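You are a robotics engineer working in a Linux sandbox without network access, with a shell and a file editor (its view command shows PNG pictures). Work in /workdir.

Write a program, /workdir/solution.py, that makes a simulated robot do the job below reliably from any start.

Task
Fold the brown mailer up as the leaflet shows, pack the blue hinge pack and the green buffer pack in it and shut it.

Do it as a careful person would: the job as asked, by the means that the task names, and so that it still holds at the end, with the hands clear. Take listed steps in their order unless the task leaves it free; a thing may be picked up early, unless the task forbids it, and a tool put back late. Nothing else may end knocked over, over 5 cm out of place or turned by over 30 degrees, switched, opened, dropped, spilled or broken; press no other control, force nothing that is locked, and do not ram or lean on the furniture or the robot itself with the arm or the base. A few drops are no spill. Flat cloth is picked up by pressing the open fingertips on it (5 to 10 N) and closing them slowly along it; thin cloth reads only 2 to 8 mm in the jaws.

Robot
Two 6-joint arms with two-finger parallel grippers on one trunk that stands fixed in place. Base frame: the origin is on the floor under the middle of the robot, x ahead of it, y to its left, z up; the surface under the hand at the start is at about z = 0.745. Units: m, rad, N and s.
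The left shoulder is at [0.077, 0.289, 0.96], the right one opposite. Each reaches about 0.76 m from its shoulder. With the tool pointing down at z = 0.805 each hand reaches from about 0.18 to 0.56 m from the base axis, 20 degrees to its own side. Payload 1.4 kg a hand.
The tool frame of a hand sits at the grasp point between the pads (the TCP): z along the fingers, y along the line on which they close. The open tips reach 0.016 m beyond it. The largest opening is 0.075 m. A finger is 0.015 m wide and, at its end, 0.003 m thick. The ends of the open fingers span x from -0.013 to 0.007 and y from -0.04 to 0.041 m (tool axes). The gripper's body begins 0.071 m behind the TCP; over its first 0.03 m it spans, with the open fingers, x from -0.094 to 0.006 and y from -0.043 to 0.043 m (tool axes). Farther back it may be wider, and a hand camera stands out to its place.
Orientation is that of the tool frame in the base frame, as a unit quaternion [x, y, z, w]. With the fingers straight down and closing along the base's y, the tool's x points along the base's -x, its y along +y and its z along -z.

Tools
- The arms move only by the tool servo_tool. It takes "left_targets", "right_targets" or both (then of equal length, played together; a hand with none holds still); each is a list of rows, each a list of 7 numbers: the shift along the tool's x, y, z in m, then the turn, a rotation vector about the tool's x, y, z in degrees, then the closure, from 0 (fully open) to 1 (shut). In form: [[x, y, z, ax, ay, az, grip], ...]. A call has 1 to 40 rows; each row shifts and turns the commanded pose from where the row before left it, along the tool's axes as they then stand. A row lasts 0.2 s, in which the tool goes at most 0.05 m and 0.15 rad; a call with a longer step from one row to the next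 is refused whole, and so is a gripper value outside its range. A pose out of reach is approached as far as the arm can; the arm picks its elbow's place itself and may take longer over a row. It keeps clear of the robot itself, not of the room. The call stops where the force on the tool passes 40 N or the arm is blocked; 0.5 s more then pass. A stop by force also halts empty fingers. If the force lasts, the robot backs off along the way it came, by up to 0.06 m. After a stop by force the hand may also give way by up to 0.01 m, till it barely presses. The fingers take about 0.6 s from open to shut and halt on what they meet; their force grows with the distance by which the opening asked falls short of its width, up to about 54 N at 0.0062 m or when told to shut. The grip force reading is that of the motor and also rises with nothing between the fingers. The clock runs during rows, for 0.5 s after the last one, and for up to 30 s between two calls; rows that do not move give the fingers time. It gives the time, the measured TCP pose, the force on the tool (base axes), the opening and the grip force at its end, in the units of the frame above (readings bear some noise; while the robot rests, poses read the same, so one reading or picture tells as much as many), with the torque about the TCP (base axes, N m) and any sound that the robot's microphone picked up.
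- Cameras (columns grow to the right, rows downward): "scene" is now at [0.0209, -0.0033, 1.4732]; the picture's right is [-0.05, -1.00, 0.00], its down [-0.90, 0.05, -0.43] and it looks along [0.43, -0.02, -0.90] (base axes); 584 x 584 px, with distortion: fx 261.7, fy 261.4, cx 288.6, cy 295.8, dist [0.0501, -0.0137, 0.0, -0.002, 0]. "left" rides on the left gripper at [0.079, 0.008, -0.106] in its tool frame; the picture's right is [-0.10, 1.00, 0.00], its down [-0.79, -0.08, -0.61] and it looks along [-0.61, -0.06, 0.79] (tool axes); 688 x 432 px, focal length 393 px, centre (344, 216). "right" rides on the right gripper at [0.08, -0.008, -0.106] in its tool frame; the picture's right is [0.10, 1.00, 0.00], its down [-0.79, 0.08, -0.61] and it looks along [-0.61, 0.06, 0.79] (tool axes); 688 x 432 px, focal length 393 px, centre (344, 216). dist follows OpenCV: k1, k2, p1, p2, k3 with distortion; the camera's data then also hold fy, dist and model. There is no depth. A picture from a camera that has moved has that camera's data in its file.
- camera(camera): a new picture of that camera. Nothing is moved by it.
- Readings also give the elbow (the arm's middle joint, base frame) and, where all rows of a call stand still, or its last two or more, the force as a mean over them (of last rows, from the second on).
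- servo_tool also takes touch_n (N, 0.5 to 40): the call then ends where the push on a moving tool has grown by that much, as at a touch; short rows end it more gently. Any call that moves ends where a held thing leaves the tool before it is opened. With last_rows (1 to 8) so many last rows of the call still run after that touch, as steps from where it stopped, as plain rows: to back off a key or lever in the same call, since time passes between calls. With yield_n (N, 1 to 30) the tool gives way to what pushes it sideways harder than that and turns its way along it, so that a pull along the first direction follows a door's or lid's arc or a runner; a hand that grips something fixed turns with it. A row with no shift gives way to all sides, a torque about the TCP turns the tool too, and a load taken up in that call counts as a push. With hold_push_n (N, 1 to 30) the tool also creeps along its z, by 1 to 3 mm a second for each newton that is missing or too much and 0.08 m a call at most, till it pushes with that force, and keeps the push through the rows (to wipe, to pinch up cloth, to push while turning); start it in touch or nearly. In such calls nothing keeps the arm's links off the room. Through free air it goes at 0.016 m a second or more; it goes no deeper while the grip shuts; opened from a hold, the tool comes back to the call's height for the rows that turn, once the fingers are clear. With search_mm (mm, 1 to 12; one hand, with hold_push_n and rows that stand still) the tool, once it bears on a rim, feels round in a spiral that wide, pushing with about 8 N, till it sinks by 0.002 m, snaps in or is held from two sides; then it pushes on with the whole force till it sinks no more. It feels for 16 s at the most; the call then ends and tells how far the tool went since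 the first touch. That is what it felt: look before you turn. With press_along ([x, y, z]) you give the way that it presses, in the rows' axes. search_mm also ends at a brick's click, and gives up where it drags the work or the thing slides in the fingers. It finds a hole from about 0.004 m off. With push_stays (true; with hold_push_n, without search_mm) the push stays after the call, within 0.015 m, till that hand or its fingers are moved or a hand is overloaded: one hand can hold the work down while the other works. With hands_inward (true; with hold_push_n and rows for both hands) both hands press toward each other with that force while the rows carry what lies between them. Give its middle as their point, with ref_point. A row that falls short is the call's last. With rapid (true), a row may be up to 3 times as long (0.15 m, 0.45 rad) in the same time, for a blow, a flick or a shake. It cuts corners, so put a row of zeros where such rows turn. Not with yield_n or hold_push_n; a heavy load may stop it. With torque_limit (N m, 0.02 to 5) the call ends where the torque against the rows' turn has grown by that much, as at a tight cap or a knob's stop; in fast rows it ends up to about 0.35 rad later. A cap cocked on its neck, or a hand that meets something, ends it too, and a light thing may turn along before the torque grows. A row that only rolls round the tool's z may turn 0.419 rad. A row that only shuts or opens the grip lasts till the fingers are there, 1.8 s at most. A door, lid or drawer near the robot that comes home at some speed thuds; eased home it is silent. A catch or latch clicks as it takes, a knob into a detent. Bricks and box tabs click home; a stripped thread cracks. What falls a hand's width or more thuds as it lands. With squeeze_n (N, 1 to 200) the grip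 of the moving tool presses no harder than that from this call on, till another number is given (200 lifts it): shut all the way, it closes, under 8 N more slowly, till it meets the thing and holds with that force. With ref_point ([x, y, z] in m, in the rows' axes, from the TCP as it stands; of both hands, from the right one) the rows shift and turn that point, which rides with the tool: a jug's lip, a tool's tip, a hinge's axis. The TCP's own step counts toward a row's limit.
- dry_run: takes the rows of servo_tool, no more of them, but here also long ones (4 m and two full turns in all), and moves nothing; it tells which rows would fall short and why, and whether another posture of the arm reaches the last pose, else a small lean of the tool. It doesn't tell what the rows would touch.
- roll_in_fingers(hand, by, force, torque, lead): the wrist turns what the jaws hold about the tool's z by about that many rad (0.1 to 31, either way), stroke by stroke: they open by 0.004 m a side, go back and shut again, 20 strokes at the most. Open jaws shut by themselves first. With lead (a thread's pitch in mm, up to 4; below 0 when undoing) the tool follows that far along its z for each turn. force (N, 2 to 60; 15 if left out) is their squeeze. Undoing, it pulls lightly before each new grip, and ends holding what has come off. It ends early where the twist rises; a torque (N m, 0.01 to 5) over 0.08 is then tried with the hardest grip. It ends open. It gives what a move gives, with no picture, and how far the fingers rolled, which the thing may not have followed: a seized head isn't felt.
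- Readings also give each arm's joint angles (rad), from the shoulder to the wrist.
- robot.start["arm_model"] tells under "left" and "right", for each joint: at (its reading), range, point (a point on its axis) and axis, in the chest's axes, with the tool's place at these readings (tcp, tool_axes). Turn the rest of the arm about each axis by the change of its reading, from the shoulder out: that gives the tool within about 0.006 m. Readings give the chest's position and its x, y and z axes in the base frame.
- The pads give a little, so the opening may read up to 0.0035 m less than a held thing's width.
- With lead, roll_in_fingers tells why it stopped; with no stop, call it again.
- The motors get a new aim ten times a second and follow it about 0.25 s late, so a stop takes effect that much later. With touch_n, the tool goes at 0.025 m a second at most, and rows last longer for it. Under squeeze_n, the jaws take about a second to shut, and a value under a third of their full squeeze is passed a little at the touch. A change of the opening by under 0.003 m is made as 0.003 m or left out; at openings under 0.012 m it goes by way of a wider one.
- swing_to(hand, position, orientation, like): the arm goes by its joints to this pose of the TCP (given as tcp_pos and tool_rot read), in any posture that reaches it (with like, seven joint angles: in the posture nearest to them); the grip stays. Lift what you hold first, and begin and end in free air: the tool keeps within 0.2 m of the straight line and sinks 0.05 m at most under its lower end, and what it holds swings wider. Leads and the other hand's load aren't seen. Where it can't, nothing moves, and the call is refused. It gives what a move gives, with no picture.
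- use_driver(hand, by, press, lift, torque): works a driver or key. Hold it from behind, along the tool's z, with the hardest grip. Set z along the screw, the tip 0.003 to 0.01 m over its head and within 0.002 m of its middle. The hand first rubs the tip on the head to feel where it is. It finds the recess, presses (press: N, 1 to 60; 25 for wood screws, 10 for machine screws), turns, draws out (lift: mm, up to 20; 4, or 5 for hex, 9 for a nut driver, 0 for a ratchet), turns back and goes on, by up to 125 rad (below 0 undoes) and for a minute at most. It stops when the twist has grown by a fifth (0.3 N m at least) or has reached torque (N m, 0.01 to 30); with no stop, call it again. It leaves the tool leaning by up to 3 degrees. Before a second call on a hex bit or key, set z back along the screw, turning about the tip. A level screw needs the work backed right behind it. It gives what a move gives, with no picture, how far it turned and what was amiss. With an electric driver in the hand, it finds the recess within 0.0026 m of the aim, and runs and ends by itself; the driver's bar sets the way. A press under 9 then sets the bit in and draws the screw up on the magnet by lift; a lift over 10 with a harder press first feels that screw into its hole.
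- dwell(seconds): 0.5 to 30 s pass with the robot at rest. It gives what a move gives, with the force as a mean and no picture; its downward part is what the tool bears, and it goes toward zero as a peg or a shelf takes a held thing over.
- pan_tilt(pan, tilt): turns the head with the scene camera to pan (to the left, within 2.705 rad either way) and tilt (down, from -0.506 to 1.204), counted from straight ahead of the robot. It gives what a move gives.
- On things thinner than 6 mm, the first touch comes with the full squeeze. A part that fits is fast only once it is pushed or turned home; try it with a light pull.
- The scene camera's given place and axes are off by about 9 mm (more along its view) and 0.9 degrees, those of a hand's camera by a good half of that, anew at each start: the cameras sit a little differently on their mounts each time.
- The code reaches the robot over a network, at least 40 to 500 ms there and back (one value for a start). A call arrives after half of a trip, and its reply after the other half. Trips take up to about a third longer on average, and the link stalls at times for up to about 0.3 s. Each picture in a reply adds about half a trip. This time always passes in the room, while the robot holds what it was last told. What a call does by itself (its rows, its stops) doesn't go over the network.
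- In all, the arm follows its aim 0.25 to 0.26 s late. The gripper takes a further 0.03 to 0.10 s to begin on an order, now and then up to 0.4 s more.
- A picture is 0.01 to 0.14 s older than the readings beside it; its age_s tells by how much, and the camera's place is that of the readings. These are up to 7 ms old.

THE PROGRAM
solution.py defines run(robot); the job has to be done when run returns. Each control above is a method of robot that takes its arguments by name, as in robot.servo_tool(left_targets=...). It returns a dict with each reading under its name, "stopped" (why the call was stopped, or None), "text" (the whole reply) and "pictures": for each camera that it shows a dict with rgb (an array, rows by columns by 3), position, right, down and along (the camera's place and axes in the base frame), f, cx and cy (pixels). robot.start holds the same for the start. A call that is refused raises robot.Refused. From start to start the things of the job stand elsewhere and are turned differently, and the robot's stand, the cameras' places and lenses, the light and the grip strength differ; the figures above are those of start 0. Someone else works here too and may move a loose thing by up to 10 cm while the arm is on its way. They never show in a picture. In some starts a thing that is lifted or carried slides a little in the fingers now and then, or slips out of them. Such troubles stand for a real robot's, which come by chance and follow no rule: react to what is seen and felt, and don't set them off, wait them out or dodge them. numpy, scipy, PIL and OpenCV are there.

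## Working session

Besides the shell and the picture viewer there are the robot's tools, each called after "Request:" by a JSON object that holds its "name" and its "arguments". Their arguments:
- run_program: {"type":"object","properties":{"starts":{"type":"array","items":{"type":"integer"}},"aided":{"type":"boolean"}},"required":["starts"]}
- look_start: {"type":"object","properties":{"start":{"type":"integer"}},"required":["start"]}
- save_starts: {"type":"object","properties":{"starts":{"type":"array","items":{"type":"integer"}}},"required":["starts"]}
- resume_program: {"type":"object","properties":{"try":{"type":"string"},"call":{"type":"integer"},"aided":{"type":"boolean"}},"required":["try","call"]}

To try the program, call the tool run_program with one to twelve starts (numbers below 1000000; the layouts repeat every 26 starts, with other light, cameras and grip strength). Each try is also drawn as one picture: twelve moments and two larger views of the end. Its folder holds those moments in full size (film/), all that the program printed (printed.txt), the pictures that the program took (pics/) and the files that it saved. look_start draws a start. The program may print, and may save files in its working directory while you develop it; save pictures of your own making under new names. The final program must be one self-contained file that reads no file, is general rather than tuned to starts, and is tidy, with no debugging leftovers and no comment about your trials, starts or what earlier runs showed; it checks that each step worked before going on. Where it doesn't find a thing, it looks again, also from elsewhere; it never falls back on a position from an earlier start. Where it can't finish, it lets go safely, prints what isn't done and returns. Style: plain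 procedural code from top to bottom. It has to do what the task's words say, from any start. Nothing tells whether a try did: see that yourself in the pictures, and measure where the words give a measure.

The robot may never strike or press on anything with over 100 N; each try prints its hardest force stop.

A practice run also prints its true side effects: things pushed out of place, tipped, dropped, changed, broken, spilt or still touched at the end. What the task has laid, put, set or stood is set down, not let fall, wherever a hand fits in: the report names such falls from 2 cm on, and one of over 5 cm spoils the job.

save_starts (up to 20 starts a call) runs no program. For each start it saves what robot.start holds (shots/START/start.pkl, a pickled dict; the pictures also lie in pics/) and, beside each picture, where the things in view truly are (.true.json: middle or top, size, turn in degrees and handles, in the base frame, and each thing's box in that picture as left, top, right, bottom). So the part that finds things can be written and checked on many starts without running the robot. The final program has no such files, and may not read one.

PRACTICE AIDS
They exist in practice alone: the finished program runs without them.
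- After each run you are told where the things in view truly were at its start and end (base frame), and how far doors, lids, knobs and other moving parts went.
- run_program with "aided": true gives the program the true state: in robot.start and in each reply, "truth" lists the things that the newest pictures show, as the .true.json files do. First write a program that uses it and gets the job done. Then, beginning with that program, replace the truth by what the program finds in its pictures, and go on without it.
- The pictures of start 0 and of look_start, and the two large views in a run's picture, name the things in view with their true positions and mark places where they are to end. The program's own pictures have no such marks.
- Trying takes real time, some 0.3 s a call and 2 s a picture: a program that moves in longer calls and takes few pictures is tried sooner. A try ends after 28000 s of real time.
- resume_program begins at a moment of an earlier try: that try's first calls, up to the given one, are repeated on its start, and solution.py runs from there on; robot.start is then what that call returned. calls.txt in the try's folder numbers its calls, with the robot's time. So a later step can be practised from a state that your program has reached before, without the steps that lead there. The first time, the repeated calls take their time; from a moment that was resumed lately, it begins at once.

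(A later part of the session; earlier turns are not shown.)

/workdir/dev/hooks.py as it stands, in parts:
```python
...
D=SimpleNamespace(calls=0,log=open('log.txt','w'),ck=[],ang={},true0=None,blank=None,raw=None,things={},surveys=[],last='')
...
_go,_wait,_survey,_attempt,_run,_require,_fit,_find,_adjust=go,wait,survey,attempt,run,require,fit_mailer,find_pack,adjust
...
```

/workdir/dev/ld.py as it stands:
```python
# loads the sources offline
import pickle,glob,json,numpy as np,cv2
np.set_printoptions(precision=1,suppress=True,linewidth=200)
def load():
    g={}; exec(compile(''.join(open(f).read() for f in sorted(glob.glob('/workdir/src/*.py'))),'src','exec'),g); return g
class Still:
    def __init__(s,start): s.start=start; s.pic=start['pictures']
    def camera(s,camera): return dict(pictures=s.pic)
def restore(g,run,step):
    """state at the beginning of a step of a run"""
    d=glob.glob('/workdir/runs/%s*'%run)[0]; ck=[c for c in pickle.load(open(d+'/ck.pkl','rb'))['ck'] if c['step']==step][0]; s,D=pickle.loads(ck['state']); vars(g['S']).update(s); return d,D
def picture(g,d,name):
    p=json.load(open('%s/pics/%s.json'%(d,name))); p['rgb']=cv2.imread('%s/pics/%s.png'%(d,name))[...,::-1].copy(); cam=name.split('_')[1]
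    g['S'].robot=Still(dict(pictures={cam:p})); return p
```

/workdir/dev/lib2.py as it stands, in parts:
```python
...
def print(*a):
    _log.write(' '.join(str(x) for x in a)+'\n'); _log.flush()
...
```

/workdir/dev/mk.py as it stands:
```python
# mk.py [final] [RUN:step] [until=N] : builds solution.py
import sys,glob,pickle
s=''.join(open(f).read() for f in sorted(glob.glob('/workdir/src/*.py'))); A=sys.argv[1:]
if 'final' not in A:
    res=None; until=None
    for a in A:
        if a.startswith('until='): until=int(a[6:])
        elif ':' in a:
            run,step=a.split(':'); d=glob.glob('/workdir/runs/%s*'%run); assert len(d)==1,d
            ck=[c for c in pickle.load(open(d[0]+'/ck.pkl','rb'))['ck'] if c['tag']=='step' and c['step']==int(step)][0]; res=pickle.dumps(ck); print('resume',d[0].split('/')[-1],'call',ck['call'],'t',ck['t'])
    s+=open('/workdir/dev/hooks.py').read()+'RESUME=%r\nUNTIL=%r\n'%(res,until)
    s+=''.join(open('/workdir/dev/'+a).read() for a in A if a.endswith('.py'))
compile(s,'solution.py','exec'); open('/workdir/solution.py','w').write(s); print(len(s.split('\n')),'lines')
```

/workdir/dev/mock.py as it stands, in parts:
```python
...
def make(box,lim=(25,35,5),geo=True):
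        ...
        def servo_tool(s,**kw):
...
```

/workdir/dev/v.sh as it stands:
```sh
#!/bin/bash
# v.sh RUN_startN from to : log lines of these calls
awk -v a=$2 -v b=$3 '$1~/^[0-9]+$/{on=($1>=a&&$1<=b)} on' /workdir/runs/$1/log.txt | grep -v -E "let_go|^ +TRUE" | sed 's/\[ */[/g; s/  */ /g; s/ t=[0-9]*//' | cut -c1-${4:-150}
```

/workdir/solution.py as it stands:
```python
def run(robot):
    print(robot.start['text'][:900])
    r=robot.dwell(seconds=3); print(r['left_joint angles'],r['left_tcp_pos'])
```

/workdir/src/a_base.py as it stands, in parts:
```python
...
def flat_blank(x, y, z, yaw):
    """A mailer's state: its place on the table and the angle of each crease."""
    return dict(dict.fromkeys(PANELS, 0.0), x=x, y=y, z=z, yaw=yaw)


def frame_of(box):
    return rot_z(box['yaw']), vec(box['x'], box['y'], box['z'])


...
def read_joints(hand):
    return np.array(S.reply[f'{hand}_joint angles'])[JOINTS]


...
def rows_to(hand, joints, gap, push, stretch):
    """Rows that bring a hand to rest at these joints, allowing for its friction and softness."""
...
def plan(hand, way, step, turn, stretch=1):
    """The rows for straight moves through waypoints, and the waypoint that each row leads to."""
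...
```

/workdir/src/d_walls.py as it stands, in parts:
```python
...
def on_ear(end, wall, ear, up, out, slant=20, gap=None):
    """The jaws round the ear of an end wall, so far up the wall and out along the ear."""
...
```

View /tmp/a.png

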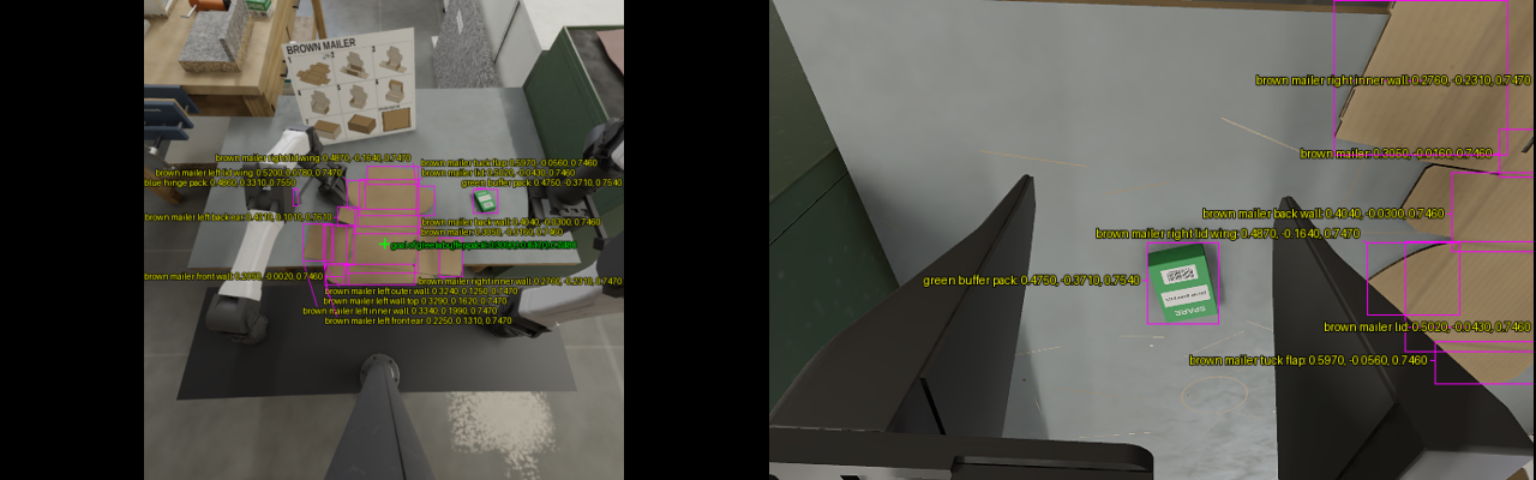

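```bash
cd /workdir; dev/v.sh 077_start53 115 140; grep let_go runs/077_start53/log.txt | cut -c1-150; cat dev/viz.py | head -40; cat > /tmp/j.py <<'E'
import sys; sys.path.insert(0,'/workdir/dev')
from mock import *
np.set_printoptions(precision=2)
g=make((303,-5,-4.4),lim=(-1,-1,-99),geo=False); S=g['S']; h='left'; a=S.arm[h]
def links(q):
    R=np.eye(3); t=a.chest; P=[];A=[]
    for ax,pt,d in zip(a.axes,a.points,q-a.home):
        P.append(R@pt+t);A.append(R@ax); r=g['rotation'](ax*np.degrees(d)); t=R@(pt-r@pt)+t; R=R@r
    return P,A
for q in ([0.173,1.358,0.757,1.281,0.689,-0.394],[0.19,1.38,0.75,1.41,0.68,-0.41],[0.11,1.31,0.78,1.51,0.72,-0.5],[0.1,1.6,0.3,1.5,0.6,-0.2],[0.1,1.4,0.8,1.5,0.6,-0.3],[0.3,0.3,1.5,1.3,1.57,0.3]):
    q=np.array(q); P,A=links(q); p,R,_=g['forward'](h,q); B=g['BULK']@R.T+p; u=(P[3]-P[2])/np.linalg.norm(P[3]-P[2])
    d=[np.linalg.norm((b-P[2])-np.clip((b-P[2])@u,0,252)*u) for b in B]
    print(q,np.round(d),'wrist',P[3].round(),'lowest',B[:,2].min().round())
E
python3 /tmp/j.py
```

```text
115 l raise_back_wall:3 [141 150 17] e [30 14 -7] 8 F [-2 2 0] op 37 | box [0 0 0] -0 
116 l raise_back_wall:4 [136 135 8] e [24 -1 -16] 8 F [-4 0 0] op 0 | box [0 0 0] -0 
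116 FAILED the back ear is not in the jaws
 ! 117 stopped in row 7 (left hand): the force on the tool passed its limit at 40 N (the readings are from after the stop); the commanded pose is now 
 ! 121 stopped in row 12 (left hand): the arm was blocked; the commanded pose is now the measured one []
 ! 126 stopped in row 1 (left hand): the force on the tool passed its limit at 45 N (the readings are from after the stop); the commanded pose is now 
 ! 130 stopped in row 5 (left hand): the force on the tool passed its limit at 40 N (the readings are from after the stop); the commanded pose is now 
 ! 134 stopped in row 6 (left hand): the force on the tool passed its limit at 40 N (the readings are from after the stop); the commanded pose is now 
== END box [9 -2 1] -4 lbe=29
125 t=249 l let_go:7 [214 132  31] e [78 -4 23] 23 F [-10   3  13] op 0  | box [ 5 -1  1] -2 
import numpy as np,cv2,pickle,glob,sys
def rotv(v): return cv2.Rodrigues(np.asarray(v,float))[0]
def sym(p): return p+[(x,-y) for x,y in p[::-1]]
PAN={'base':(None,(0,0),(0,0),sym([(-66.5,108),(66.5,108)])),
 'F':('base',(-66.5,0),(0,1),sym([(-134,105),(-66.5,105)])),'B':('base',(66.5,0),(0,-1),sym([(66.5,105),(135,105)])),
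 'Lid':('B',(135,0),(0,-1),sym([(135,97),(263,97)])),'Tuck':('Lid',(263,0),(0,-1),sym([(263,93),(303,93),(315,89),(322,81),(324,72)]))}
for c,s in (('l',1),('r',-1)):
    m=lambda P:[(x,s*y) for x,y in P]; ear=[(70,105),(70,161),(74,165),(117,165),(130,142),(132,105)]
    PAN[c+'fe']=('F',(0,s*105),(s,0),m([(-x,y) for x,y in ear])); PAN[c+'be']=('B',(0,s*105),(s,0),m(ear))
    PAN[c+'O']=('base',(0,s*108),(s,0),m([(-68,108),(-68,176),(68,176),(68,108)])); PAN[c+'T']=(c+'O',(0,s*176),(s,0),m([(-64,176),(-64,183),(64,183),(64,176)]))
    PAN[c+'I']=(c+'T',(0,s*183),(s,0),m([(-64,183),(-61.5,248),(61.5,248),(64,183)]))
    PAN[c+'W']=('Lid',(0,s*97),(s,0),m([(136,97),(146,122),(160,136),(175,146),(187,152),(200,155),(238,155),(256,97)]))
def panels(ang):
    T={};out={}
    for n,(par,piv,ax,poly) in PAN.items():
        R,t=T[par] if par else (np.eye(3),np.array([0,0,1.5])); r=rotv(np.r_[ax,0]*np.radians(ang.get(n,0))); p=np.r_[piv,0.]
        T[n]=(R@r,R@(p-r@p)+t); out[n]=np.c_[poly,np.zeros(len(poly))]@T[n][0].T+T[n][1]
    return out
def boxp(x,y,z): return np.array([(a,b,c) for a in x for b in y for c in z],float)
def cyl(a,b,r):
    d=np.array(b,float)-a; d/=np.linalg.norm(d); u=np.cross(d,[.3,.5,.8]); u/=np.linalg.norm(u); v=np.cross(d,u)
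    return np.array([np.array(e)+r*(np.cos(t)*u+np.sin(t)*v) for e in (a,b) for t in np.arange(0,6.28,.52)])
def gripper(op):
    G=[]; L=[(0,-7,3),(-25,-25,8),(-45,-45,15),(-56,-62,20),(-66,-94,26),(-83,-94,27)]
    for s in (1,-1):
        for (z0,x0,t0),(z1,x1,t1) in zip(L,L[1:]): G.append(np.vstack([boxp((x0,6),(s*op/2,s*(op/2+t0)),(z0,)),boxp((x1,6),(s*op/2,s*(op/2+t1)),(z1,))]))
    return G+[boxp((-94,6),(-45,45),(-83,-103)),cyl((-44,0,-103),(-44,0,-210),30),boxp((-15,75),(-5,5),(-128,-136)),boxp((68,96),(-20,20),(-116,-146))]
def scene(H):
    O=[]; c,yaw,_=H['box']; R=H['Rb'].T@rotv([0,0,np.radians(yaw)]); t=H['Rb'].T@(c-H['org'])*1e3; t[2]=0
    for n,P in panels(H['ang']).items(): O.append((P@R.T+t,(90,150,200)))
    w=lambda P:(np.array(P)-H['org'])@H['Rb']*1e3
    for h,((p,Rh),op,(P,A)) in H['hand'].items():
        col=(200,90,40) if h=='left' else (60,60,200); P=w(P); A=A@H['Rb']
        O+=[(g@Rh.T+p,col) for g in gripper(op)]
        wc=p+Rh@[-44,0,-182]; d=(P[4]-wc)/np.linalg.norm(P[4]-wc)
        O+=[(cyl(wc+d*30,wc+d*88,31),col),(cyl(P[3]-A[3]*35,P[3]+A[3]*35,31),col),(cyl(P[3],P[2],28),col)]
    O.append((w(boxp((0,.16),(-.35,.35),(.83,.866))),(90,90,90)))
    return O
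VIEWS={'front':([0,-1,0],[0,0,-1]),'left':([-1,0,0],[0,0,-1]),'top':([0,-1,0],[-1,0,0])}
def draw(H,title='',k=0.9,Wd=480,Ht=330):
[ 0.17  1.36  0.76  1.28  0.69 -0.39] [153. 131. 178. 160. 153. 189. 149. 178.] wrist [571. 211. 940.] lowest 769.0
[ 0.19  1.38  0.75  1.41  0.68 -0.41] [136. 115. 163. 146. 146. 185. 149. 178.] wrist [569. 202. 931.] lowest 765.0
[ 0.11  1.31  0.78  1.51  0.72 -0.5 ] [130. 110. 158. 142. 142. 183. 150. 177.] wrist [574. 243. 959.] lowest 794.0
[ 0.1  1.6  0.3  1.5  0.6 -0.2] [105.  80. 129. 109. 136. 173. 147. 180.] wrist [592. 247. 930.] lowest 762.0
[ 0.1  1.4  0.8  1.5  0.6 -0.3] [113.  89. 139. 121. 136. 176. 145. 178.] wrist [571. 249. 909.] lowest 747.0
[0.3  0.3  1.5  1.3  1.57 0.3 ] [156. 129. 146. 117. 184. 177. 186. 186.] wrist [ 395.  196. 1215.] lowest 1039.0
```

```bash
cd /workdir; cat > dev/x1.py <<'E'
def _run(robot):
    set_up0(robot)
    print('start',S.reply['left_joint angles'])
    ck=pickle.loads(RESUME); s,d=pickle.loads(ck['state'])
    for h in HANDS: S.arm[h].errors=s['arm'][h].errors
    S.box=flat_blank(303,-5,s['box']['z'],-4.4)
    axes, origin = frame_of(S.box)
    _go('left',at(axes.T@(vec(290,400,930)-origin),axes.T@DOWN,OPEN))
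    np.set_printoptions(precision=3)
    print('planned',S.arm['left'].joints,read_joints('left'))
    rows,_=plan('left',[on_ear(1,0,36,45,85,gap=38),on_ear(1,0,36,45,38,gap=38)],22,5)
    for k in range(0,len(rows),3):
        S.reply=robot.servo_tool(left_targets=rows[k:k+3]); print(k,read_joints('left'),S.reply['left_ft_force'],S.reply['left_moment'])
    print(S.arm['left'].joints)
set_up0=_set_up
E
python3 dev/mk.py 077_start53:1 x1.py
```

```text
resume 077_start53 call 53 t 89.9
1702 lines
```

Request:
{"name": "resume_program", "arguments": {"try": "077_start53", "call": 113}}

```text
start 53: the program crashed; ended at 241 s after 10 calls; force stops 0; side effects: none; picture: runs/079_start53/film.png
truly, at the start (base frame, m): brown mailer middle [0.425, -0.025, 0.746], turned -90.0 degrees; blue hinge pack middle [0.486, 0.331, 0.755], turned 13.0 degrees; brown mailer inside top [0.429, -0.025, 0.748], turned -90.0 degrees; green buffer pack middle [0.475, -0.371, 0.754], turned -74.0 degrees; brown mailer left inner wall middle [0.425, 0.192, 0.746], turned to 0.0 degrees (shut 90.0, open 0.0); brown mailer right inner wall middle [0.425, -0.242, 0.746], turned to 0.0 degrees (shut 90.0, open 0.0); brown mailer left wall top middle [0.425, 0.155, 0.746], turned to 0.0 degrees (shut 90.0, open 0.0); brown mailer left front ear middle [0.326, 0.11, 0.746], turned to -0.0 degrees (shut 90.0, open 0.0); brown mailer right wall top middle [0.425, -0.205, 0.746], turned to 0.0 degrees (shut 90.0, open 0.0); brown mailer right front ear middle [0.326, -0.16, 0.746], turned to -0.0 degrees (shut 90.0, open 0.0); brown mailer left outer wall middle [0.425, 0.117, 0.746], turned to 0.0 degrees (shut 90.0, open 0.0); brown mailer right outer wall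 middle [0.425, -0.167, 0.746], turned to 0.0 degrees (shut 90.0, open 0.0)
truly, at the end (base frame, m): brown mailer middle [0.305, -0.016, 0.746], turned -98.0 degrees; blue hinge pack middle [0.486, 0.331, 0.755], turned 13.0 degrees; brown mailer inside top [0.309, -0.017, 0.748], turned -98.0 degrees; green buffer pack middle [0.475, -0.371, 0.754], turned -74.0 degrees; brown mailer left back ear middle [0.421, 0.101, 0.761], turned to 29.2 degrees (shut 90.0, open 0.0); brown mailer left lid wing middle [0.52, 0.078, 0.747], turned to 0.0 degrees (shut 90.0, open 0.0); brown mailer left outer wall middle [0.324, 0.125, 0.747], turned to 0.0 degrees (shut 90.0, open 0.0); brown mailer left wall top middle [0.329, 0.162, 0.747], turned to 0.0 degrees (shut 90.0, open 0.0); brown mailer left inner wall middle [0.334, 0.199, 0.747], turned to 0.0 degrees (shut 90.0, open 0.0); brown mailer back wall middle [0.404, -0.03, 0.746], turned to -0.0 degrees (shut 90.0, open 0.0); brown mailer lid middle [0.502, -0.043, 0.746], turned to -0.0 degrees (shut 90.0, open 0.0); brown mailer tuck flap middle [0.597, -0.056, 0.746], turned to 0.0 degrees (shut 90.0, open 0.0); brown mailer left front ear middle [0.225, 0.131, 0.747], turned to 0.0 degrees (shut 90.0, open 0.0); brown mailer right inner wall middle [0.276, -0.231, 0.747], turned to 0.0 degrees (shut 90.0, open 0.0); brown mailer right lid wing middle [0.487, -0.164, 0.747], turned to 0.0 degrees (shut 90.0, open 0.0); brown mailer front wall middle [0.205, -0.002, 0.746], turned to -0.0 degrees (shut 90.0, open 0.0)
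truly, parts that move: brown mailer left inner wall turns from 90 (shut) to 0 (open) degrees: 0 at the start, 0 to 0 on the way, 0 at the end; brown mailer right inner wall turns from 90 (shut) to 0 (open) degrees: 0 at the start, 0 to 0 on the way, 0 at the end; brown mailer left wall top turns from 90 (shut) to 0 (open) degrees: 0 at the start, 0 to 0 on the way, 0 at the end; brown mailer left front ear turns from 90 (shut) to 0 (open) degrees: -0 at the start, -0 to -0 on the way, 0 at the end; brown mailer right wall top turns from 90 (shut) to 0 (open) degrees: 0 at the start, 0 to 0 on the way, -0 at the end; brown mailer right front ear turns from 90 (shut) to 0 (open) degrees: -0 at the start, -0 to -0 on the way, 0 at the end; brown mailer left outer wall turns from 90 (shut) to 0 (open) degrees: 0 at the start, 0 to 0 on the way, 0 at the end; brown mailer right outer wall turns from 90 (shut) to 0 (open) degrees: 0 at the start, 0 to 0 on the way, 0 at the end
start [-0.29, 0.061, 0.0, 1.869, 1.108, 1.567, -0.387]
planned [-0.285  0.071  1.867  1.097  1.57  -0.388] [-0.281  0.077  1.868  1.096  1.574 -0.384]
0 [-0.18   0.272  1.775  1.114  1.4   -0.342] [0.7, 1.2, -0.2] [-0.02, -0.04, 0.0]
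3 [-0.094  0.497  1.641  1.138  1.222 -0.34 ] [-2.5, -0.4, -0.5] [-0.01, -0.02, -0.01]
6 [-0.014  0.756  1.435  1.196  1.037 -0.374] [0.9, -0.1, 0.3] [0.07, 0.02, 0.01]
9 [ 0.035  0.951  1.241  1.281  0.908 -0.415] [-1.8, 0.4, -0.3] [0.03, -0.02, -0.02]
12 [ 0.07   1.131  1.021  1.353  0.817 -0.461] [-4.1, -0.8, 0.4] [0.03, -0.12, -0.02]
15 [ 0.112  1.306  0.803  1.302  0.723 -0.492] [-6.4, -0.8, -1.1] [-0.06, -0.49, -0.03]
18 [ 0.169  1.358  0.749  1.276  0.691 -0.393] [-11.3, 6.6, 8.1] [0.25, -0.65, -0.09]
[ 0.188  1.384  0.754  1.411  0.68  -0.413]
Traceback (most recent call last):
  File "solution.py", line 1676, in run
    finally: checkpoint('end')
             ~~~~~~~~~~^^^^^^^
  File "solution.py", line 1659, in checkpoint
    D.ck.append(dict(tag=tag,call=D.calls,t=S.reply['time_s'],step=D.step,state=pickle.dumps(({k:v for k,v in vars(S).items() if k not in ('robot','reply')},{k:getattr(D,k) for k in ('ang','true0','blank','raw','things')}))))
                                                                   ^^^^^^
AttributeError: 'types.SimpleNamespace' object has no attribute 'step'
```

```bash
cd /workdir; cat > /tmp/j.py <<'E'
import sys; sys.path.insert(0,'/workdir/dev')
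from mock import *
np.set_printoptions(precision=2)
g=make((303,-5,-4.4),lim=(-1,-1,-99),geo=False); S=g['S']; h='left'; a=S.arm[h]
def links(q):
    R=np.eye(3); t=a.chest; P=[];A=[]
    for ax,pt,d in zip(a.axes,a.points,q-a.home):
        P.append(R@pt+t);A.append(R@ax); r=g['rotation'](ax*np.degrees(d)); t=R@(pt-r@pt)+t; R=R@r
    return np.array(P),np.array(A)
for q,F,M,pl in (([0.035,0.951,1.241,1.281,0.908,-0.415],[-1.8,.4,-.3],[.03,-.02,-.02],[0.03,0.96,1.24,1.29,0.91,-0.42]),([0.07,1.131,1.021,1.353,0.817,-0.461],[-4.1,-.8,.4],[.03,-.12,-.02],[0.07,1.13,1.02,1.4,0.81,-0.46]),([0.112,1.306,0.803,1.302,0.723,-0.492],[-6.4,-.8,-1.1],[-.06,-.49,-.03],[0.11,1.31,0.78,1.51,0.72,-0.5]),([0.169,1.358,0.749,1.276,0.691,-0.393],[-11.3,6.6,8.1],[.25,-.65,-.09],[0.188,1.384,0.754,1.411,0.68,-0.413])):
    q=np.array(q); P,A=links(q); p,R,_=g['forward'](h,q); tcp=p-16*R[:,2]
    J=np.hstack([np.cross(A,tcp-P)/1e3,A]); print('tau',J@np.r_[F,M],'K dq',(q-pl)*[80,80,80,10,10,10]); print('  P3',P[3].round(),'P4',P[4].round(),'tip',p.round(),'cam',(p+R@[82,0,-131]).round())
E
python3 /tmp/j.py; python3 - <<'E'
import json
print(json.load(open('/workdir/runs/077_start53/pics/000_scene.json')).keys() if False else '')
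E
ls runs/077_start53/pics | tr '\n' ' '
```

```text
tau [ 0.06  0.32  0.54  0.3   0.16 -0.02] K dq [ 0.4  -0.72  0.08 -0.09 -0.02  0.05]
  P3 [ 529.  284. 1020.] P4 [542. 283. 937.] tip [413. 189. 817.] cam [373. 298. 919.]
tau [ 0.84  0.35  0.9   0.66  0.   -0.  ] K dq [ 0.    0.08  0.08 -0.47  0.07 -0.01]
  P3 [555. 265. 988.] P4 [566. 265. 905.] tip [433. 163. 796.] cam [397. 282. 888.]
tau [ 1.37  1.13  1.28  0.55  0.12 -0.31] K dq [ 0.16 -0.32  1.84 -2.08  0.03  0.08]
  P3 [573. 242. 955.] P4 [591. 240. 873.] tip [466. 131. 763.] cam [426. 260. 838.]
tau [-0.47 -1.55  1.22  2.27  0.34 -0.19] K dq [-1.52 -2.08 -0.4  -1.35  0.11  0.2 ]
  P3 [572. 213. 942.] P4 [592. 209. 861.] tip [463. 100. 755.] cam [425. 229. 830.]

000_left.json 000_left.png 000_right.json 000_right.png 000_scene.json 000_scene.png 009_scene.json 009_scene.png 011_left.json 011_left.png 014_left.json 014_left.png 016_left.json 016_left.png 019_left.json 019_left.png 021_left.json 021_left.png 023_left.json 023_left.png 026_left.json 026_left.png 028_left.json 028_left.png 031_left.json 031_left.png 033_left.json 033_left.png 038_right.json 038_right.png 041_right.json 041_right.png 043_right.json 043_right.png 046_right.json 046_right.png 048_right.json 048_right.png 050_right.json 050_right.png 053_right.json 053_right.png 055_right.json 055_right.png 058_right.json 058_right.png 060_right.json 060_right.png 064_scene.json 064_scene.png 069_scene.json 069_scene.png 079_scene.json 079_scene.png 088_scene.json 088_scene.png 097_scene.json 097_scene.png 138_scene.json 138_scene.png 
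```

```bash
cd /workdir; cat > dev/x1.py <<'E'
def _run(robot):
    D.step=0; set_up0(robot); h='left'
    np.set_printoptions(precision=3)
    def to(q,n=6):
        q=np.array(q,float); rows=[]; q0=S.arm[h].joints
        for k in range(1,n+1): rows+=rows_to(h,q0+(q-q0)*k/n,38,np.zeros(3),1)
        d=robot.dry_run(left_targets=rows)['text']
        S.reply=robot.servo_tool(left_targets=rows); print(q,read_joints(h)-q,S.reply['left_ft_force'],S.reply['left_moment'],S.reply['stopped'],d[:150].replace('\n',' '))
    to([0.1,0.7,1.1,1.2,0.7,-0.45],12)
    for q4,q5,q6 in ((1.3,.7,-.45),(1.4,.7,-.45),(1.5,.7,-.45),(1.2,.7,-.45),(1.2,.7,-.2),(1.4,.7,-.2),(1.5,.7,-.2),(1.2,1.2,-.2),(1.5,1.2,-.2),(1.2,.7,-.45)): to([0.1,0.7,1.1,q4,q5,q6])
    for q2,q3,q4 in ((.9,1.,1.2),(1.0,.8,1.2),(1.0,.8,1.35),(1.0,.8,1.5)): to([0.1,q2,q3,q4,.7,-.45])
set_up0=_set_up
E
python3 dev/mk.py 077_start53:1 x1.py
```

```text
resume 077_start53 call 53 t 89.9
1699 lines
```

Request:
{"name": "resume_program", "arguments": {"try": "077_start53", "call": 113}}

```text
start 53: the program ran to its end; ended at 262 s after 32 calls; force stops 0; side effects: none; picture: runs/080_start53/film.png
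truly, at the start (base frame, m): brown mailer middle [0.425, -0.025, 0.746], turned -90.0 degrees; blue hinge pack middle [0.486, 0.331, 0.755], turned 13.0 degrees; brown mailer inside top [0.429, -0.025, 0.748], turned -90.0 degrees; green buffer pack middle [0.475, -0.371, 0.754], turned -74.0 degrees; brown mailer left inner wall middle [0.425, 0.192, 0.746], turned to 0.0 degrees (shut 90.0, open 0.0); brown mailer right inner wall middle [0.425, -0.242, 0.746], turned to 0.0 degrees (shut 90.0, open 0.0); brown mailer left wall top middle [0.425, 0.155, 0.746], turned to 0.0 degrees (shut 90.0, open 0.0); brown mailer left front ear middle [0.326, 0.11, 0.746], turned to -0.0 degrees (shut 90.0, open 0.0); brown mailer right wall top middle [0.425, -0.205, 0.746], turned to 0.0 degrees (shut 90.0, open 0.0); brown mailer right front ear middle [0.326, -0.16, 0.746], turned to -0.0 degrees (shut 90.0, open 0.0); brown mailer left outer wall middle [0.425, 0.117, 0.746], turned to 0.0 degrees (shut 90.0, open 0.0); brown mailer right outer wall middle [0.425, -0.167, 0.746], turned to 0.0 degrees (shut 90.0, open 0.0)
truly, at the end (base frame, m): brown mailer middle [0.305, -0.016, 0.746], turned -98.0 degrees; blue hinge pack middle [0.486, 0.331, 0.755], turned 13.0 degrees; brown mailer inside top [0.309, -0.017, 0.748], turned -98.0 degrees; green buffer pack middle [0.475, -0.371, 0.754], turned -74.0 degrees; brown mailer left back ear middle [0.421, 0.101, 0.761], turned to 29.2 degrees (shut 90.0, open 0.0); brown mailer left lid wing middle [0.52, 0.078, 0.747], turned to 0.0 degrees (shut 90.0, open 0.0); brown mailer left wall top middle [0.329, 0.162, 0.747], turned to 0.0 degrees (shut 90.0, open 0.0); brown mailer left inner wall middle [0.334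, 0.199, 0.747], turned to 0.0 degrees (shut 90.0, open 0.0); brown mailer left outer wall middle [0.324, 0.125, 0.747], turned to 0.0 degrees (shut 90.0, open 0.0); brown mailer lid middle [0.502, -0.043, 0.746], turned to -0.0 degrees (shut 90.0, open 0.0); brown mailer back wall middle [0.404, -0.03, 0.746], turned to -0.0 degrees (shut 90.0, open 0.0); brown mailer right inner wall middle [0.276, -0.231, 0.747], turned to 0.0 degrees (shut 90.0, open 0.0); brown mailer tuck flap middle [0.597, -0.056, 0.746], turned to 0.0 degrees (shut 90.0, open 0.0); brown mailer right wall top middle [0.281, -0.194, 0.747], turned to -0.0 degrees (shut 90.0, open 0.0); brown mailer left front ear middle [0.225, 0.131, 0.747], turned to 0.0 degrees (shut 90.0, open 0.0); brown mailer right outer wall middle [0.286, -0.157, 0.747], turned to 0.0 degrees (shut 90.0, open 0.0)
truly, parts that move: brown mailer left inner wall turns from 90 (shut) to 0 (open) degrees: 0 at the start, 0 to 0 on the way, 0 at the end; brown mailer right inner wall turns from 90 (shut) to 0 (open) degrees: 0 at the start, 0 to 0 on the way, 0 at the end; brown mailer left wall top turns from 90 (shut) to 0 (open) degrees: 0 at the start, 0 to 0 on the way, 0 at the end; brown mailer left front ear turns from 90 (shut) to 0 (open) degrees: -0 at the start, -0 to -0 on the way, 0 at the end; brown mailer right wall top turns from 90 (shut) to 0 (open) degrees: 0 at the start, 0 to 0 on the way, -0 at the end; brown mailer right front ear turns from 90 (shut) to 0 (open) degrees: -0 at the start, -0 to -0 on the way, 0 at the end; brown mailer left outer wall turns from 90 (shut) to 0 (open) degrees: 0 at the start, 0 to 0 on the way, 0 at the end; brown mailer right outer wall turns from 90 (shut) to 0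 (open) degrees: 0 at the start, 0 to 0 on the way, 0 at the end
[ 0.1   0.7   1.1   1.2   0.7  -0.45] [ 0.003 -0.005  0.007 -0.003  0.     0.001] [-3.8, 0.0, -0.9] [0.02, -0.01, 0.04] None every row is in reach
[ 0.1   0.7   1.1   1.3   0.7  -0.45] [ 0.005  0.003 -0.007 -0.008 -0.002  0.   ] [1.5, 0.8, 0.2] [-0.01, -0.04, 0.03] None every row is in reach
[ 0.1   0.7   1.1   1.4   0.7  -0.45] [ 0.006  0.009 -0.004 -0.007 -0.002 -0.007] [-0.6, -0.2, -0.7] [-0.02, -0.02, 0.0] None every row is in reach
[ 0.1   0.7   1.1   1.5   0.7  -0.45] [ 0.006  0.01   0.    -0.102 -0.004 -0.006] [-1.4, -1.1, -1.2] [0.01, -0.26, 0.02] None every row is in reach
[ 0.1   0.7   1.1   1.2   0.7  -0.45] [ 0.005  0.012  0.003 -0.01   0.    -0.011] [2.7, 0.2, 0.5] [0.02, 0.03, -0.02] None every row is in reach
[ 0.1  0.7  1.1  1.2  0.7 -0.2] [ 0.005  0.012  0.003 -0.011 -0.002 -0.004] [-0.1, -0.1, -0.4] [0.0, -0.01, -0.02] None every row is in reach
[ 0.1  0.7  1.1  1.4  0.7 -0.2] [ 0.005  0.01  -0.014 -0.007 -0.004  0.001] [0.4, -0.6, -0.6] [-0.03, -0.05, 0.01] None every row is in reach
[ 0.1  0.7  1.1  1.5  0.7 -0.2] [ 0.005  0.01  -0.004 -0.104 -0.005  0.001] [-3.7, -0.4, -1.7] [0.0, -0.31, 0.0] None every row is in reach
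[ 0.1  0.7  1.1  1.2  1.2 -0.2] [ 0.003  0.016 -0.009 -0.004 -0.006  0.001] [0.7, 0.0, 0.0] [-0.01, 0.02, 0.0] None every row is in reach
[ 0.1  0.7  1.1  1.5  1.2 -0.2] [ 0.003  0.016 -0.002 -0.093  0.001  0.001] [-3.2, 0.1, -1.7] [-0.02, -0.31, 0.04] None every row is in reach
[ 0.1   0.7   1.1   1.2   0.7  -0.45] [ 0.006  0.01  -0.004 -0.006  0.003  0.   ] [2.9, 0.7, 1.0] [0.01, 0.02, -0.03] None every row is in reach
[ 0.1   0.9   1.    1.2   0.7  -0.45] [ 0.006  0.001 -0.005 -0.008  0.    -0.011] [0.9, 0.1, 0.4] [-0.02, 0.0, 0.0] None every row is in reach
[ 0.1   1.    0.8   1.2   0.7  -0.45] [ 0.005 -0.003  0.005 -0.017  0.    -0.007] [-5.1, 0.2, -0.9] [0.01, -0.04, -0.01] None every row is in reach
[ 0.1   1.    0.8   1.35  0.7  -0.45] [ 0.005  0.002 -0.001 -0.027 -0.002 -0.006] [-0.9, -0.3, -0.6] [0.01, -0.07, 0.02] None every row is in reach
[ 0.1   1.    0.8   1.5   0.7  -0.45] [ 0.005  0.004  0.001 -0.168 -0.004 -0.004] [0.6, -0.6, -1.5] [0.0, -0.41, 0.01] None every row is in reach
```

```bash
cd /workdir; grep -h ADJUST runs/*_start1/log.txt runs/073_start27/log.txt runs/077_start53/log.txt | cut -c1-420; dev/v.sh 073_start27 60 92 120; grep -h ADJUST runs/077*/log.txt | sed 's/.*yaw/yaw/; s/np.float64//g' | awk '{gsub(/ +/," "); print}' | cut -c1-330
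```

```text
ADJUST 20 misfit 1.08 {'x': np.float64(423.6), 'y': np.float64(-7.0), 'z': np.float64(744.8), 'yaw': np.float64(3.4)} (array([425., -25., 746.]), 0.0, 0) ('left', array([-3.5,  0.4,  0.3,  5.2, -0. ,  2. , -0.1, -0.6, -0.3, -0.5,  0.1, -0. , -9.6,  2.3,  2.2, -0.4,  0.2, -0. ])) ('right', array([ 3.5, -0.2, -0.2, -2.6,  1.5, -0. ,  0.2, -0.1, -0.2, -0.4,  0.1,  0. , -1.6,  1.8,  7.5, -0.6,  0.2,  0.1]))
ADJUST 20 misfit 1.06 {'x': np.float64(423.1), 'y': np.float64(-6.4), 'z': np.float64(744.8), 'yaw': np.float64(3.5)} (array([425., -25., 746.]), 0.0, 0) ('left', array([ -3.6,   0.3,   0.5,   5.1,   0.1,   2.1,   0.2,  -0.5,  -0.3,  -0.5,   0.1,  -0. ,   7.2,   6. , -12.2,  -0.8,  -0.7,  -0.7])) ('right', array([ 3.5, -0.4,  0. , -2.8,  1.4, -0.1,  0. , -0.2, -0.3, -0.6,  0.2,  0. , -5.9,  0.8,  9.6, -0.7, -0.3,  0.
ADJUST 20 misfit 1.10 {'x': np.float64(423.1), 'y': np.float64(-6.5), 'z': np.float64(744.7), 'yaw': np.float64(3.4)} (array([425., -25., 746.]), 0.0, 0) ('left', array([-3.5,  0.3,  0.5,  5.2,  0. ,  2.1,  0.3, -0.6, -0.4, -0.6, -0.1, -0. ,  1.3, -1.1,  3. ,  0.6, -0.1, -0.2])) ('right', array([ 3.6, -0.3, -0. , -2.7,  1.4, -0.1,  0.3, -0.2, -0.1, -0.6,  0. ,  0. , -9.3, -1.8,  9.6, -0.2, -0.1,  0.2]))
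60 r bear_on:3 [17 31 2] e [-3 1 -1] 1 F [0 0 17] op 0 | box [0 0 0] -0 
61 l flick:11 [94 132 26] e [-1 -2 1] 0 F [0 0 0] op 75 | box [0 0 0] -0 
62 l flick:12 [93 133 12] e [-2 -1 -1] 0 F [1 0 5] op 75 | box [0 0 0] -0 
63 l flick:14 [94 128 10] e [-1 24 -2] 4 F [-3 6 3] op 75 | box [0 0 0] -0 
65 l flick:16 [92 108 49] e [-3 14 -6] 3 F [-2 1 -1] op 75 | box [0 0 0] -0 lbe=6
67 l flick:20 [94 146 81] e [-1 2 -2] 0 F [-1 0 -1] op 75 | box [0 0 0] -0 
68 l flick:11 [93 132 25] e [-2 -1 0] 0 F [-1 1 1] op 75 | box [0 0 0] -0 
69 l flick:12 [91 133 12] e [-4 -1 -2] 1 F [-4 1 5] op 75 | box [0 0 0] -0 
70 l flick:14 [92 127 11] e [-3 22 -2] 4 F [-3 5 2] op 75 | box [0 0 0] -0 
72 l flick:16 [93 107 54] e [-2 13 -1] 3 F [-3 3 0] op 75 | box [0 0 0] -0 lbe=48
74 l flick:21 [95 81 63] e [0 7 -1] 1 F [-4 2 0] op 75 | box [0 0 0] -0 lbe=74
75 wait 2 | box [0 0 0] -0 
76 l flick:23 [95 155 87] e [0 0 -1] 0 F [-1 0 0] op 75 | box [0 0 0] -0 lbe=39
77 l bend_up_back_ear:6 [110 135 25] e [1 -1 1] 0 F [1 0 0] op 38 | box [0 0 0] -0 
78 l bend_up_back_ear:7 [109 136 23] e [1 1 -1] 1 F [0 1 0] op 2 | box [0 0 0] -0 lbe=37
79 r lift_off:3 [16 41 133] e [-1 0 0] 0 F [0 0 -1] op 0 | box [0 0 1] -0 
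82 l bend_up_back_ear:13 [6 136 24] e [0 0 0] 0 F [3 0 -1] op 2 | box [-102 -1 1] -0 
83 l bend_up_back_ear:15 [108 178 56] e [-1 0 1] 0 F [0 -1 -1] op 38 | box [1 -1 0] -0 
86 SURVEY raise_end_walls:5 at 321 -13 3.3 moved 1 -1 q=0.70 miss=2 extra=0 lbe=36 
87 l raise_back_wall:3 [108 136 25] e [-3 1 2] 1 F [-2 0 2] op 38 | box [0 0 0] 0 
88 l raise_back_wall:4 [108 136 23] e [-4 0 -1] 0 F [0 0 2] op 2 | box [0 0 1] 0 
90 l raise_back_wall:8 [126 138 42] e [-7 -3 7] 4 F [0 2 4] op 2 | box [91 -4 7] -1 TILT 6 B=140 F=6 lbe=-13 rbe=-5
91 wait 28 | box [-8 -4 6] -1 TILT 4 B=142 F=4 rbe=-12
92 l raise_back_wall:14 [81 142 49] e [1 1 2] 1 F [-2 0 1] op 2 | box [16 -5 11] 5 TILT 7 B=66 F=1 lbe=14 rbe=-1
yaw': (3.4)} (array([425., -25., 746.]), 0.0, 0) ('left', array([-3.5, 0.3, 0.5, 5.2, 0. , 2.1, 0.3, -0.6, -0.4, -0.6, -0.1, -0. , 1.3, -1.1, 3. , 0.6, -0.1, -0.2])) ('right', array([ 3.6, -0.3, -0. , -2.7, 1.4, -0.1, 0.3, -0.2, -0.1, -0.6, 0. , 0. , -9.3, -1.8, 9.6, -0.2, -0.1, 0.2]))
yaw': (1.2)} (array([292., 75., 746.]), 0.0, 0) ('left', array([-1. , -0.1, -0.2, -1.1, 1.8, 2.1, -0.2, -0.3, -0. , -0.6, -0.2, -0.1, -0.2, -3. , 6.4, 0.2, -0.6, 0. ])) ('right', array([ 1.3, 0.3, -1. , -4.1, 0.1, -1.8, -0.4, -0.2, -0.3, -0.6, -0.6, -0.1, -2.7, 2.5, 4. , 0. , 0.1, 0.2]))
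yaw': (-2.2)} (array([375., -75., 746.]), 0.0, 0) ('left', array([ 2.1, 0.4, -0.9, -1.6, -0. , 0.2, -0.1, 0.1, -0.2, -0.7, -0. , 0. , -0.6, 0.8, -6.8, -0.1, 0.4, -0.2])) ('right', array([-2.4, -0.2, 0.1, 2.8, -0.6, -4.1, 0.1, -0.5, -0.1, -0.6, -0.4, 0.1, -8. , 0.2, 9.6, -0. , 0.4, -0.1]))
yaw': (0.2)} (array([425., 25., 746.]), 0.0, 0) ('left', array([ 0.1, 0.3, -0.3, 1.8, 1.2, -2.6, -0. , -0.4, -0.1, -0.5, 0.3, -0.1, 0.7, 4.2, 2.1, -0. , -0.1, -0.3])) ('right', array([ 0.6, 0.7, -1. , 2.1, 1.6, -2.2, -0.1, -0.8, -0.4, -0.7, 0.4, -0.1, -1.7, -3.6, -5.9, -0.2, -0.2, 0.6]))
yaw': (3.0)} (array([425., -25., 746.]), 0.0, 0) ('left', array([-2.4, 1.1, -0.4, 6.2, 2.6, -0.8, -0.4, -1.3, -0.4, -0.2, -0.1, -0. , -1.9, 0.5, 1.6, -0.4, 0.6, -0.4])) ('right', array([ 3.3, 0.6, -1.3, -0.2, 1.3, -0.4, -0.3, -0.6, -0.1, -0.5, 0.4, -0. , -1.9, -0.3, -2.5, 0.2, 0.3, 0.2]))
yaw': (-0.3)} (array([325., 125., 746.]), 0.0, 0) ('left', array([ 1.2, -0.5, 0.4, -0.1, 1.6, -0.2, 0.3, -0.1, -0.3, -0.7, -0.3, -0. , 3. , 5.2, -5.7, 0.3, -0.4, -0.3])) ('right', array([ 0.3, 0.4, -0.3, 1.4, 1.8, -0.5, -0.4, 0. , -0.2, -0.6, -0.3, 0. , 0.1, 2.4, 3.3, -0.1, 0.7, -0.2]))
yaw': (-2.2)} (array([425., 125., 746.]), 0.0, 0) ('left', array([ 1.6, -0.6, 0.2, -5.4, -0.7, -1.1, 0.2, -0.2, -0.3, -0.8, -0.1, -0. , 5.1, 0.9, -8.3, 0.4, -0.5, -0.3])) ('right', array([ -2.3, 1.6, -1.7, 1.8, 1.5, 3.7, -0.2, 0. , -0.2, -0.7, 0.5, 0. , -15. , 5.8, 12.1, -0.2, -0.3, -0.4]))
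yaw': (-1.0)} (array([375., 125., 746.]), 0.0, 0) ('left', array([ 0.9, -0.6, 0.6, 0.7, 0.1, 2. , 0.2, -0. , -0. , -0.5, -0. , -0. , -3.7, 2.7, 1.1, 0.2, 0.2, -0.3])) ('right', array([-1.5, 1. , -0.6, 4.6, -0.3, -0.2, -0.2, -0.2, -0.3, -0.6, 0.2, 0. , -5.5, -0.6, 3. , 0.3, -0.3, -0.3]))
yaw': (-1.2)} (array([425., 25., 746.]), 0.0, 0) ('left', array([ 1.4, -0.1, -0.3, -1.9, 0.3, 1.7, 0.1, -0.2, 0. , -0.3, -0.2, 0. , -1.4, -2. , 2.5, -0.2, -0.2, -0. ])) ('right', array([-0.9, 0.4, -0.4, 1.4, 1.8, -2.4, -0. , -0.5, -0.3, -0.5, 0.3, 0. , -1.4, 0.1, 2.7, 0.2, -0.2, -0.1]))
yaw': (0.4)} (array([425., -25., 746.]), 0.0, 0) ('left', array([-0.7, 0.4, -0.7, -0.5, 0.2, 0.8, -0. , -0.3, -0.4, -0.7, 0.1, 0. , -5.9, 9.8, 2.2, -0.3, -0.5, -0.2])) ('right', array([ 0.2, -0.1, -0.2, -2.1, 0. , -1.8, 0.1, -0.4, -0.1, -0.5, 0. , -0. , -1.5, -5.3, -2.3, -0.4, -0.3, -0.2]))
yaw': (-1.2)} (array([375., -75., 746.]), 0.0, 0) ('left', array([ 1.1, 1. , -1.3, 0.5, 0. , -0.8, -0. , -0. , -0.1, -0.7, 0. , -0. , 1.6, -2.6, -3.2, 0.2, -0.6, 0. ])) ('right', array([-0.5, -0.2, 0.2, 1.9, 2.6, 0.9, 0.1, -0.5, 0. , -0.4, 0.1, 0. , 5.9, 5.2, 0.2, -0.2, -0.1, 0.1]))
yaw': (3.6)} (array([375., 125., 746.]), 0.0, 0) ('left', array([-3.9, -0.2, 0.3, 2.2, -1.5, -0.2, 0.2, -0.3, 0.2, -0.5, 0.1, -0. , -0.7, -2.8, 10.1, 0.3, 0.4, 0.1])) ('right', array([ 4.2, 0.8, -1.6, -4.7, 2.9, -2.8, 0.2, -0.1, 0. , -0.6, -0. , -0. , -0.7, -1.4, 3.6, -0.1, -0.1, -0.3]))
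```

```bash
cd /workdir; cat > /tmp/j.py <<'E'
import sys; sys.path.insert(0,'/workdir/dev')
from mock import *
np.set_printoptions(precision=2)
g=make((303,-5,-4.4),lim=(-1,-1,-99),geo=False); S=g['S']; h='left'; S.arm[h].limits[3]=(-2.5,2.5)
for X in (290,310):
  for y in (-16,-60,-100):
    out=[]
    for yaw in (-8,-4,0,4,8):
        S.box=g['flat_blank'](X,y,745,yaw); r=[]
        for p in (g['on_ear'](1,0,36,45,38),g['on_ear'](1,0,36,45,85),g['by_back_ear'](20,33,10)):
            q=g['joints_for'](h,p.position,p.tool,S.arm[h].home); r.append('%.2f/%.2f'%(q[2],q[3]))
        out.append(' '.join(r))
    print(X,y,' | '.join(out))
E
python3 /tmp/j.py; for d in runs/077*; do echo $d $(grep -o "SURVEY \(draw_in_blank:12\|raise_end_walls:2\) at [-0-9 .]*" $d/log.txt | sed 's/.*at//' | tr '\n' '|') $(grep -m1 "raise_back_wall:3" $d/log.txt | cut -c1-70); done
```

```text
290 -16 0.66/1.56 0.58/1.73 1.36/0.98 | 0.96/1.36 0.93/1.52 1.52/0.84 | 1.18/1.20 1.16/1.36 1.67/0.71 | 1.37/1.05 1.36/1.22 1.81/0.57 | 1.54/0.91 1.53/1.09 1.95/0.44
290 -60 0.60/1.50 0.57/1.65 1.36/0.86 | 0.95/1.26 0.95/1.41 1.53/0.70 | 1.19/1.08 1.20/1.24 1.69/0.56 | 1.39/0.91 1.40/1.08 1.84/0.41 | 1.57/0.75 1.58/0.93 1.98/0.27
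290 -100 0.46/1.48 0.48/1.61 1.33/0.76 | 0.92/1.18 0.93/1.33 1.51/0.60 | 1.18/0.97 1.20/1.13 1.68/0.44 | 1.39/0.79 1.42/0.95 1.83/0.28 | 1.58/0.61 1.61/0.78 1.97/0.13
310 -16 0.24/1.75 0.24/1.85 1.20/1.07 | 0.69/1.51 0.64/1.67 1.39/0.92 | 0.99/1.31 0.97/1.46 1.55/0.78 | 1.21/1.14 1.20/1.30 1.70/0.64 | 1.40/0.99 1.40/1.16 1.84/0.50
310 -60 0.24/1.64 0.24/1.77 1.20/0.95 | 0.68/1.42 0.67/1.57 1.39/0.79 | 1.00/1.19 1.01/1.34 1.57/0.63 | 1.24/1.00 1.25/1.17 1.72/0.48 | 1.44/0.83 1.45/1.01 1.87/0.33
310 -100 0.24/1.53 0.24/1.67 1.17/0.86 | 0.61/1.36 0.64/1.49 1.38/0.69 | 0.99/1.09 1.01/1.24 1.56/0.52 | 1.24/0.89 1.27/1.04 1.72/0.36 | 1.45/0.70 1.48/0.86 1.87/0.21
runs/077_start53 423 -6 3.4 | 350 -6 -1.0 | 318 -6 -3.4 | 303 -5 -4.3 | 115 t=233 l raise_back_wall:3 [141 150 17] e [30 14 -7] 8 F [-2 2 0
runs/077_start57 304 80 1.2 | 79 t=148 r raise_back_wall:3 [112 134 26] e [ 0 -2 2] 0 F [-3 0 0]
runs/077_start58 374 -90 -2.2 | 333 -89 -4.3 | 308 -89 -5.6 | 93 t=190 l raise_back_wall:3 [111 135 24] e [0 0 0] 0 F [2 1 0] op 37
runs/077_start59 422 27 0.2 | 312 26 0.9 | 298 26 1.8 | 93 t=202 r raise_back_wall:3 [109 136 22] e [-3 0 -2] 1 F [ 0 -1 -1]
runs/077_start61 419 -4 2.9 | 351 -4 0.6 | 320 -4 -0.5 | 301 -4 -1.3 | 98 t=210 l raise_back_wall:3 [111 135 23] e [-1 -1 0] 0 F [-3 0 1]
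runs/077_start64 324 124 -0.3 | 309 105 -1.4 | 93 t=176 r raise_back_wall:3 [112 134 23] e [ 0 -2 0] 0 F [-2 0 1]
runs/077_start65 443 114 -2.2 | 315 110 -1.9 | 302 99 -2.8 | 100 t=218 r raise_back_wall:3 [112 136 24] e [0 0 0] 0 F [-3 -1 1] o
runs/077_start66 369 120 -0.9 | 337 110 -1.3 | 316 104 -1.4 | 304 100 -1.2 | 107 t=199 r raise_back_wall:3 [112 136 24] e [1 0 0] 0 F [-3 -1 0] o
runs/077_start69 430 15 -1.2 | 354 13 2.9 | 322 12 5.2 | 303 11 6.5 | 105 t=237 r raise_back_wall:3 [112 135 24] e [ 1 -1 0] 1 F [-4 0 1
runs/077_start72 436 -23 0.4 | 353 -22 -3.7 | 317 -21 -6.6 | 298 -21 -7.6 | 98 t=213 l raise_back_wall:3 [113 136 25] e [1 0 1] 0 F [ 0 -1 0] op
runs/077_start74 373 -84 -1.2 | 331 -85 -3.3 | 310 -84 -4.1 | 91 t=175 l raise_back_wall:3 [112 136 24] e [1 0 0] 0 F [-4 1 1] op
runs/077_start76 376 142 3.6 | 333 118 0.1 | 310 104 -1.8 | 100 t=199 r raise_back_wall:3 [113 136 25] e [2 1 1] 0 F [-3 -1 1] o
```

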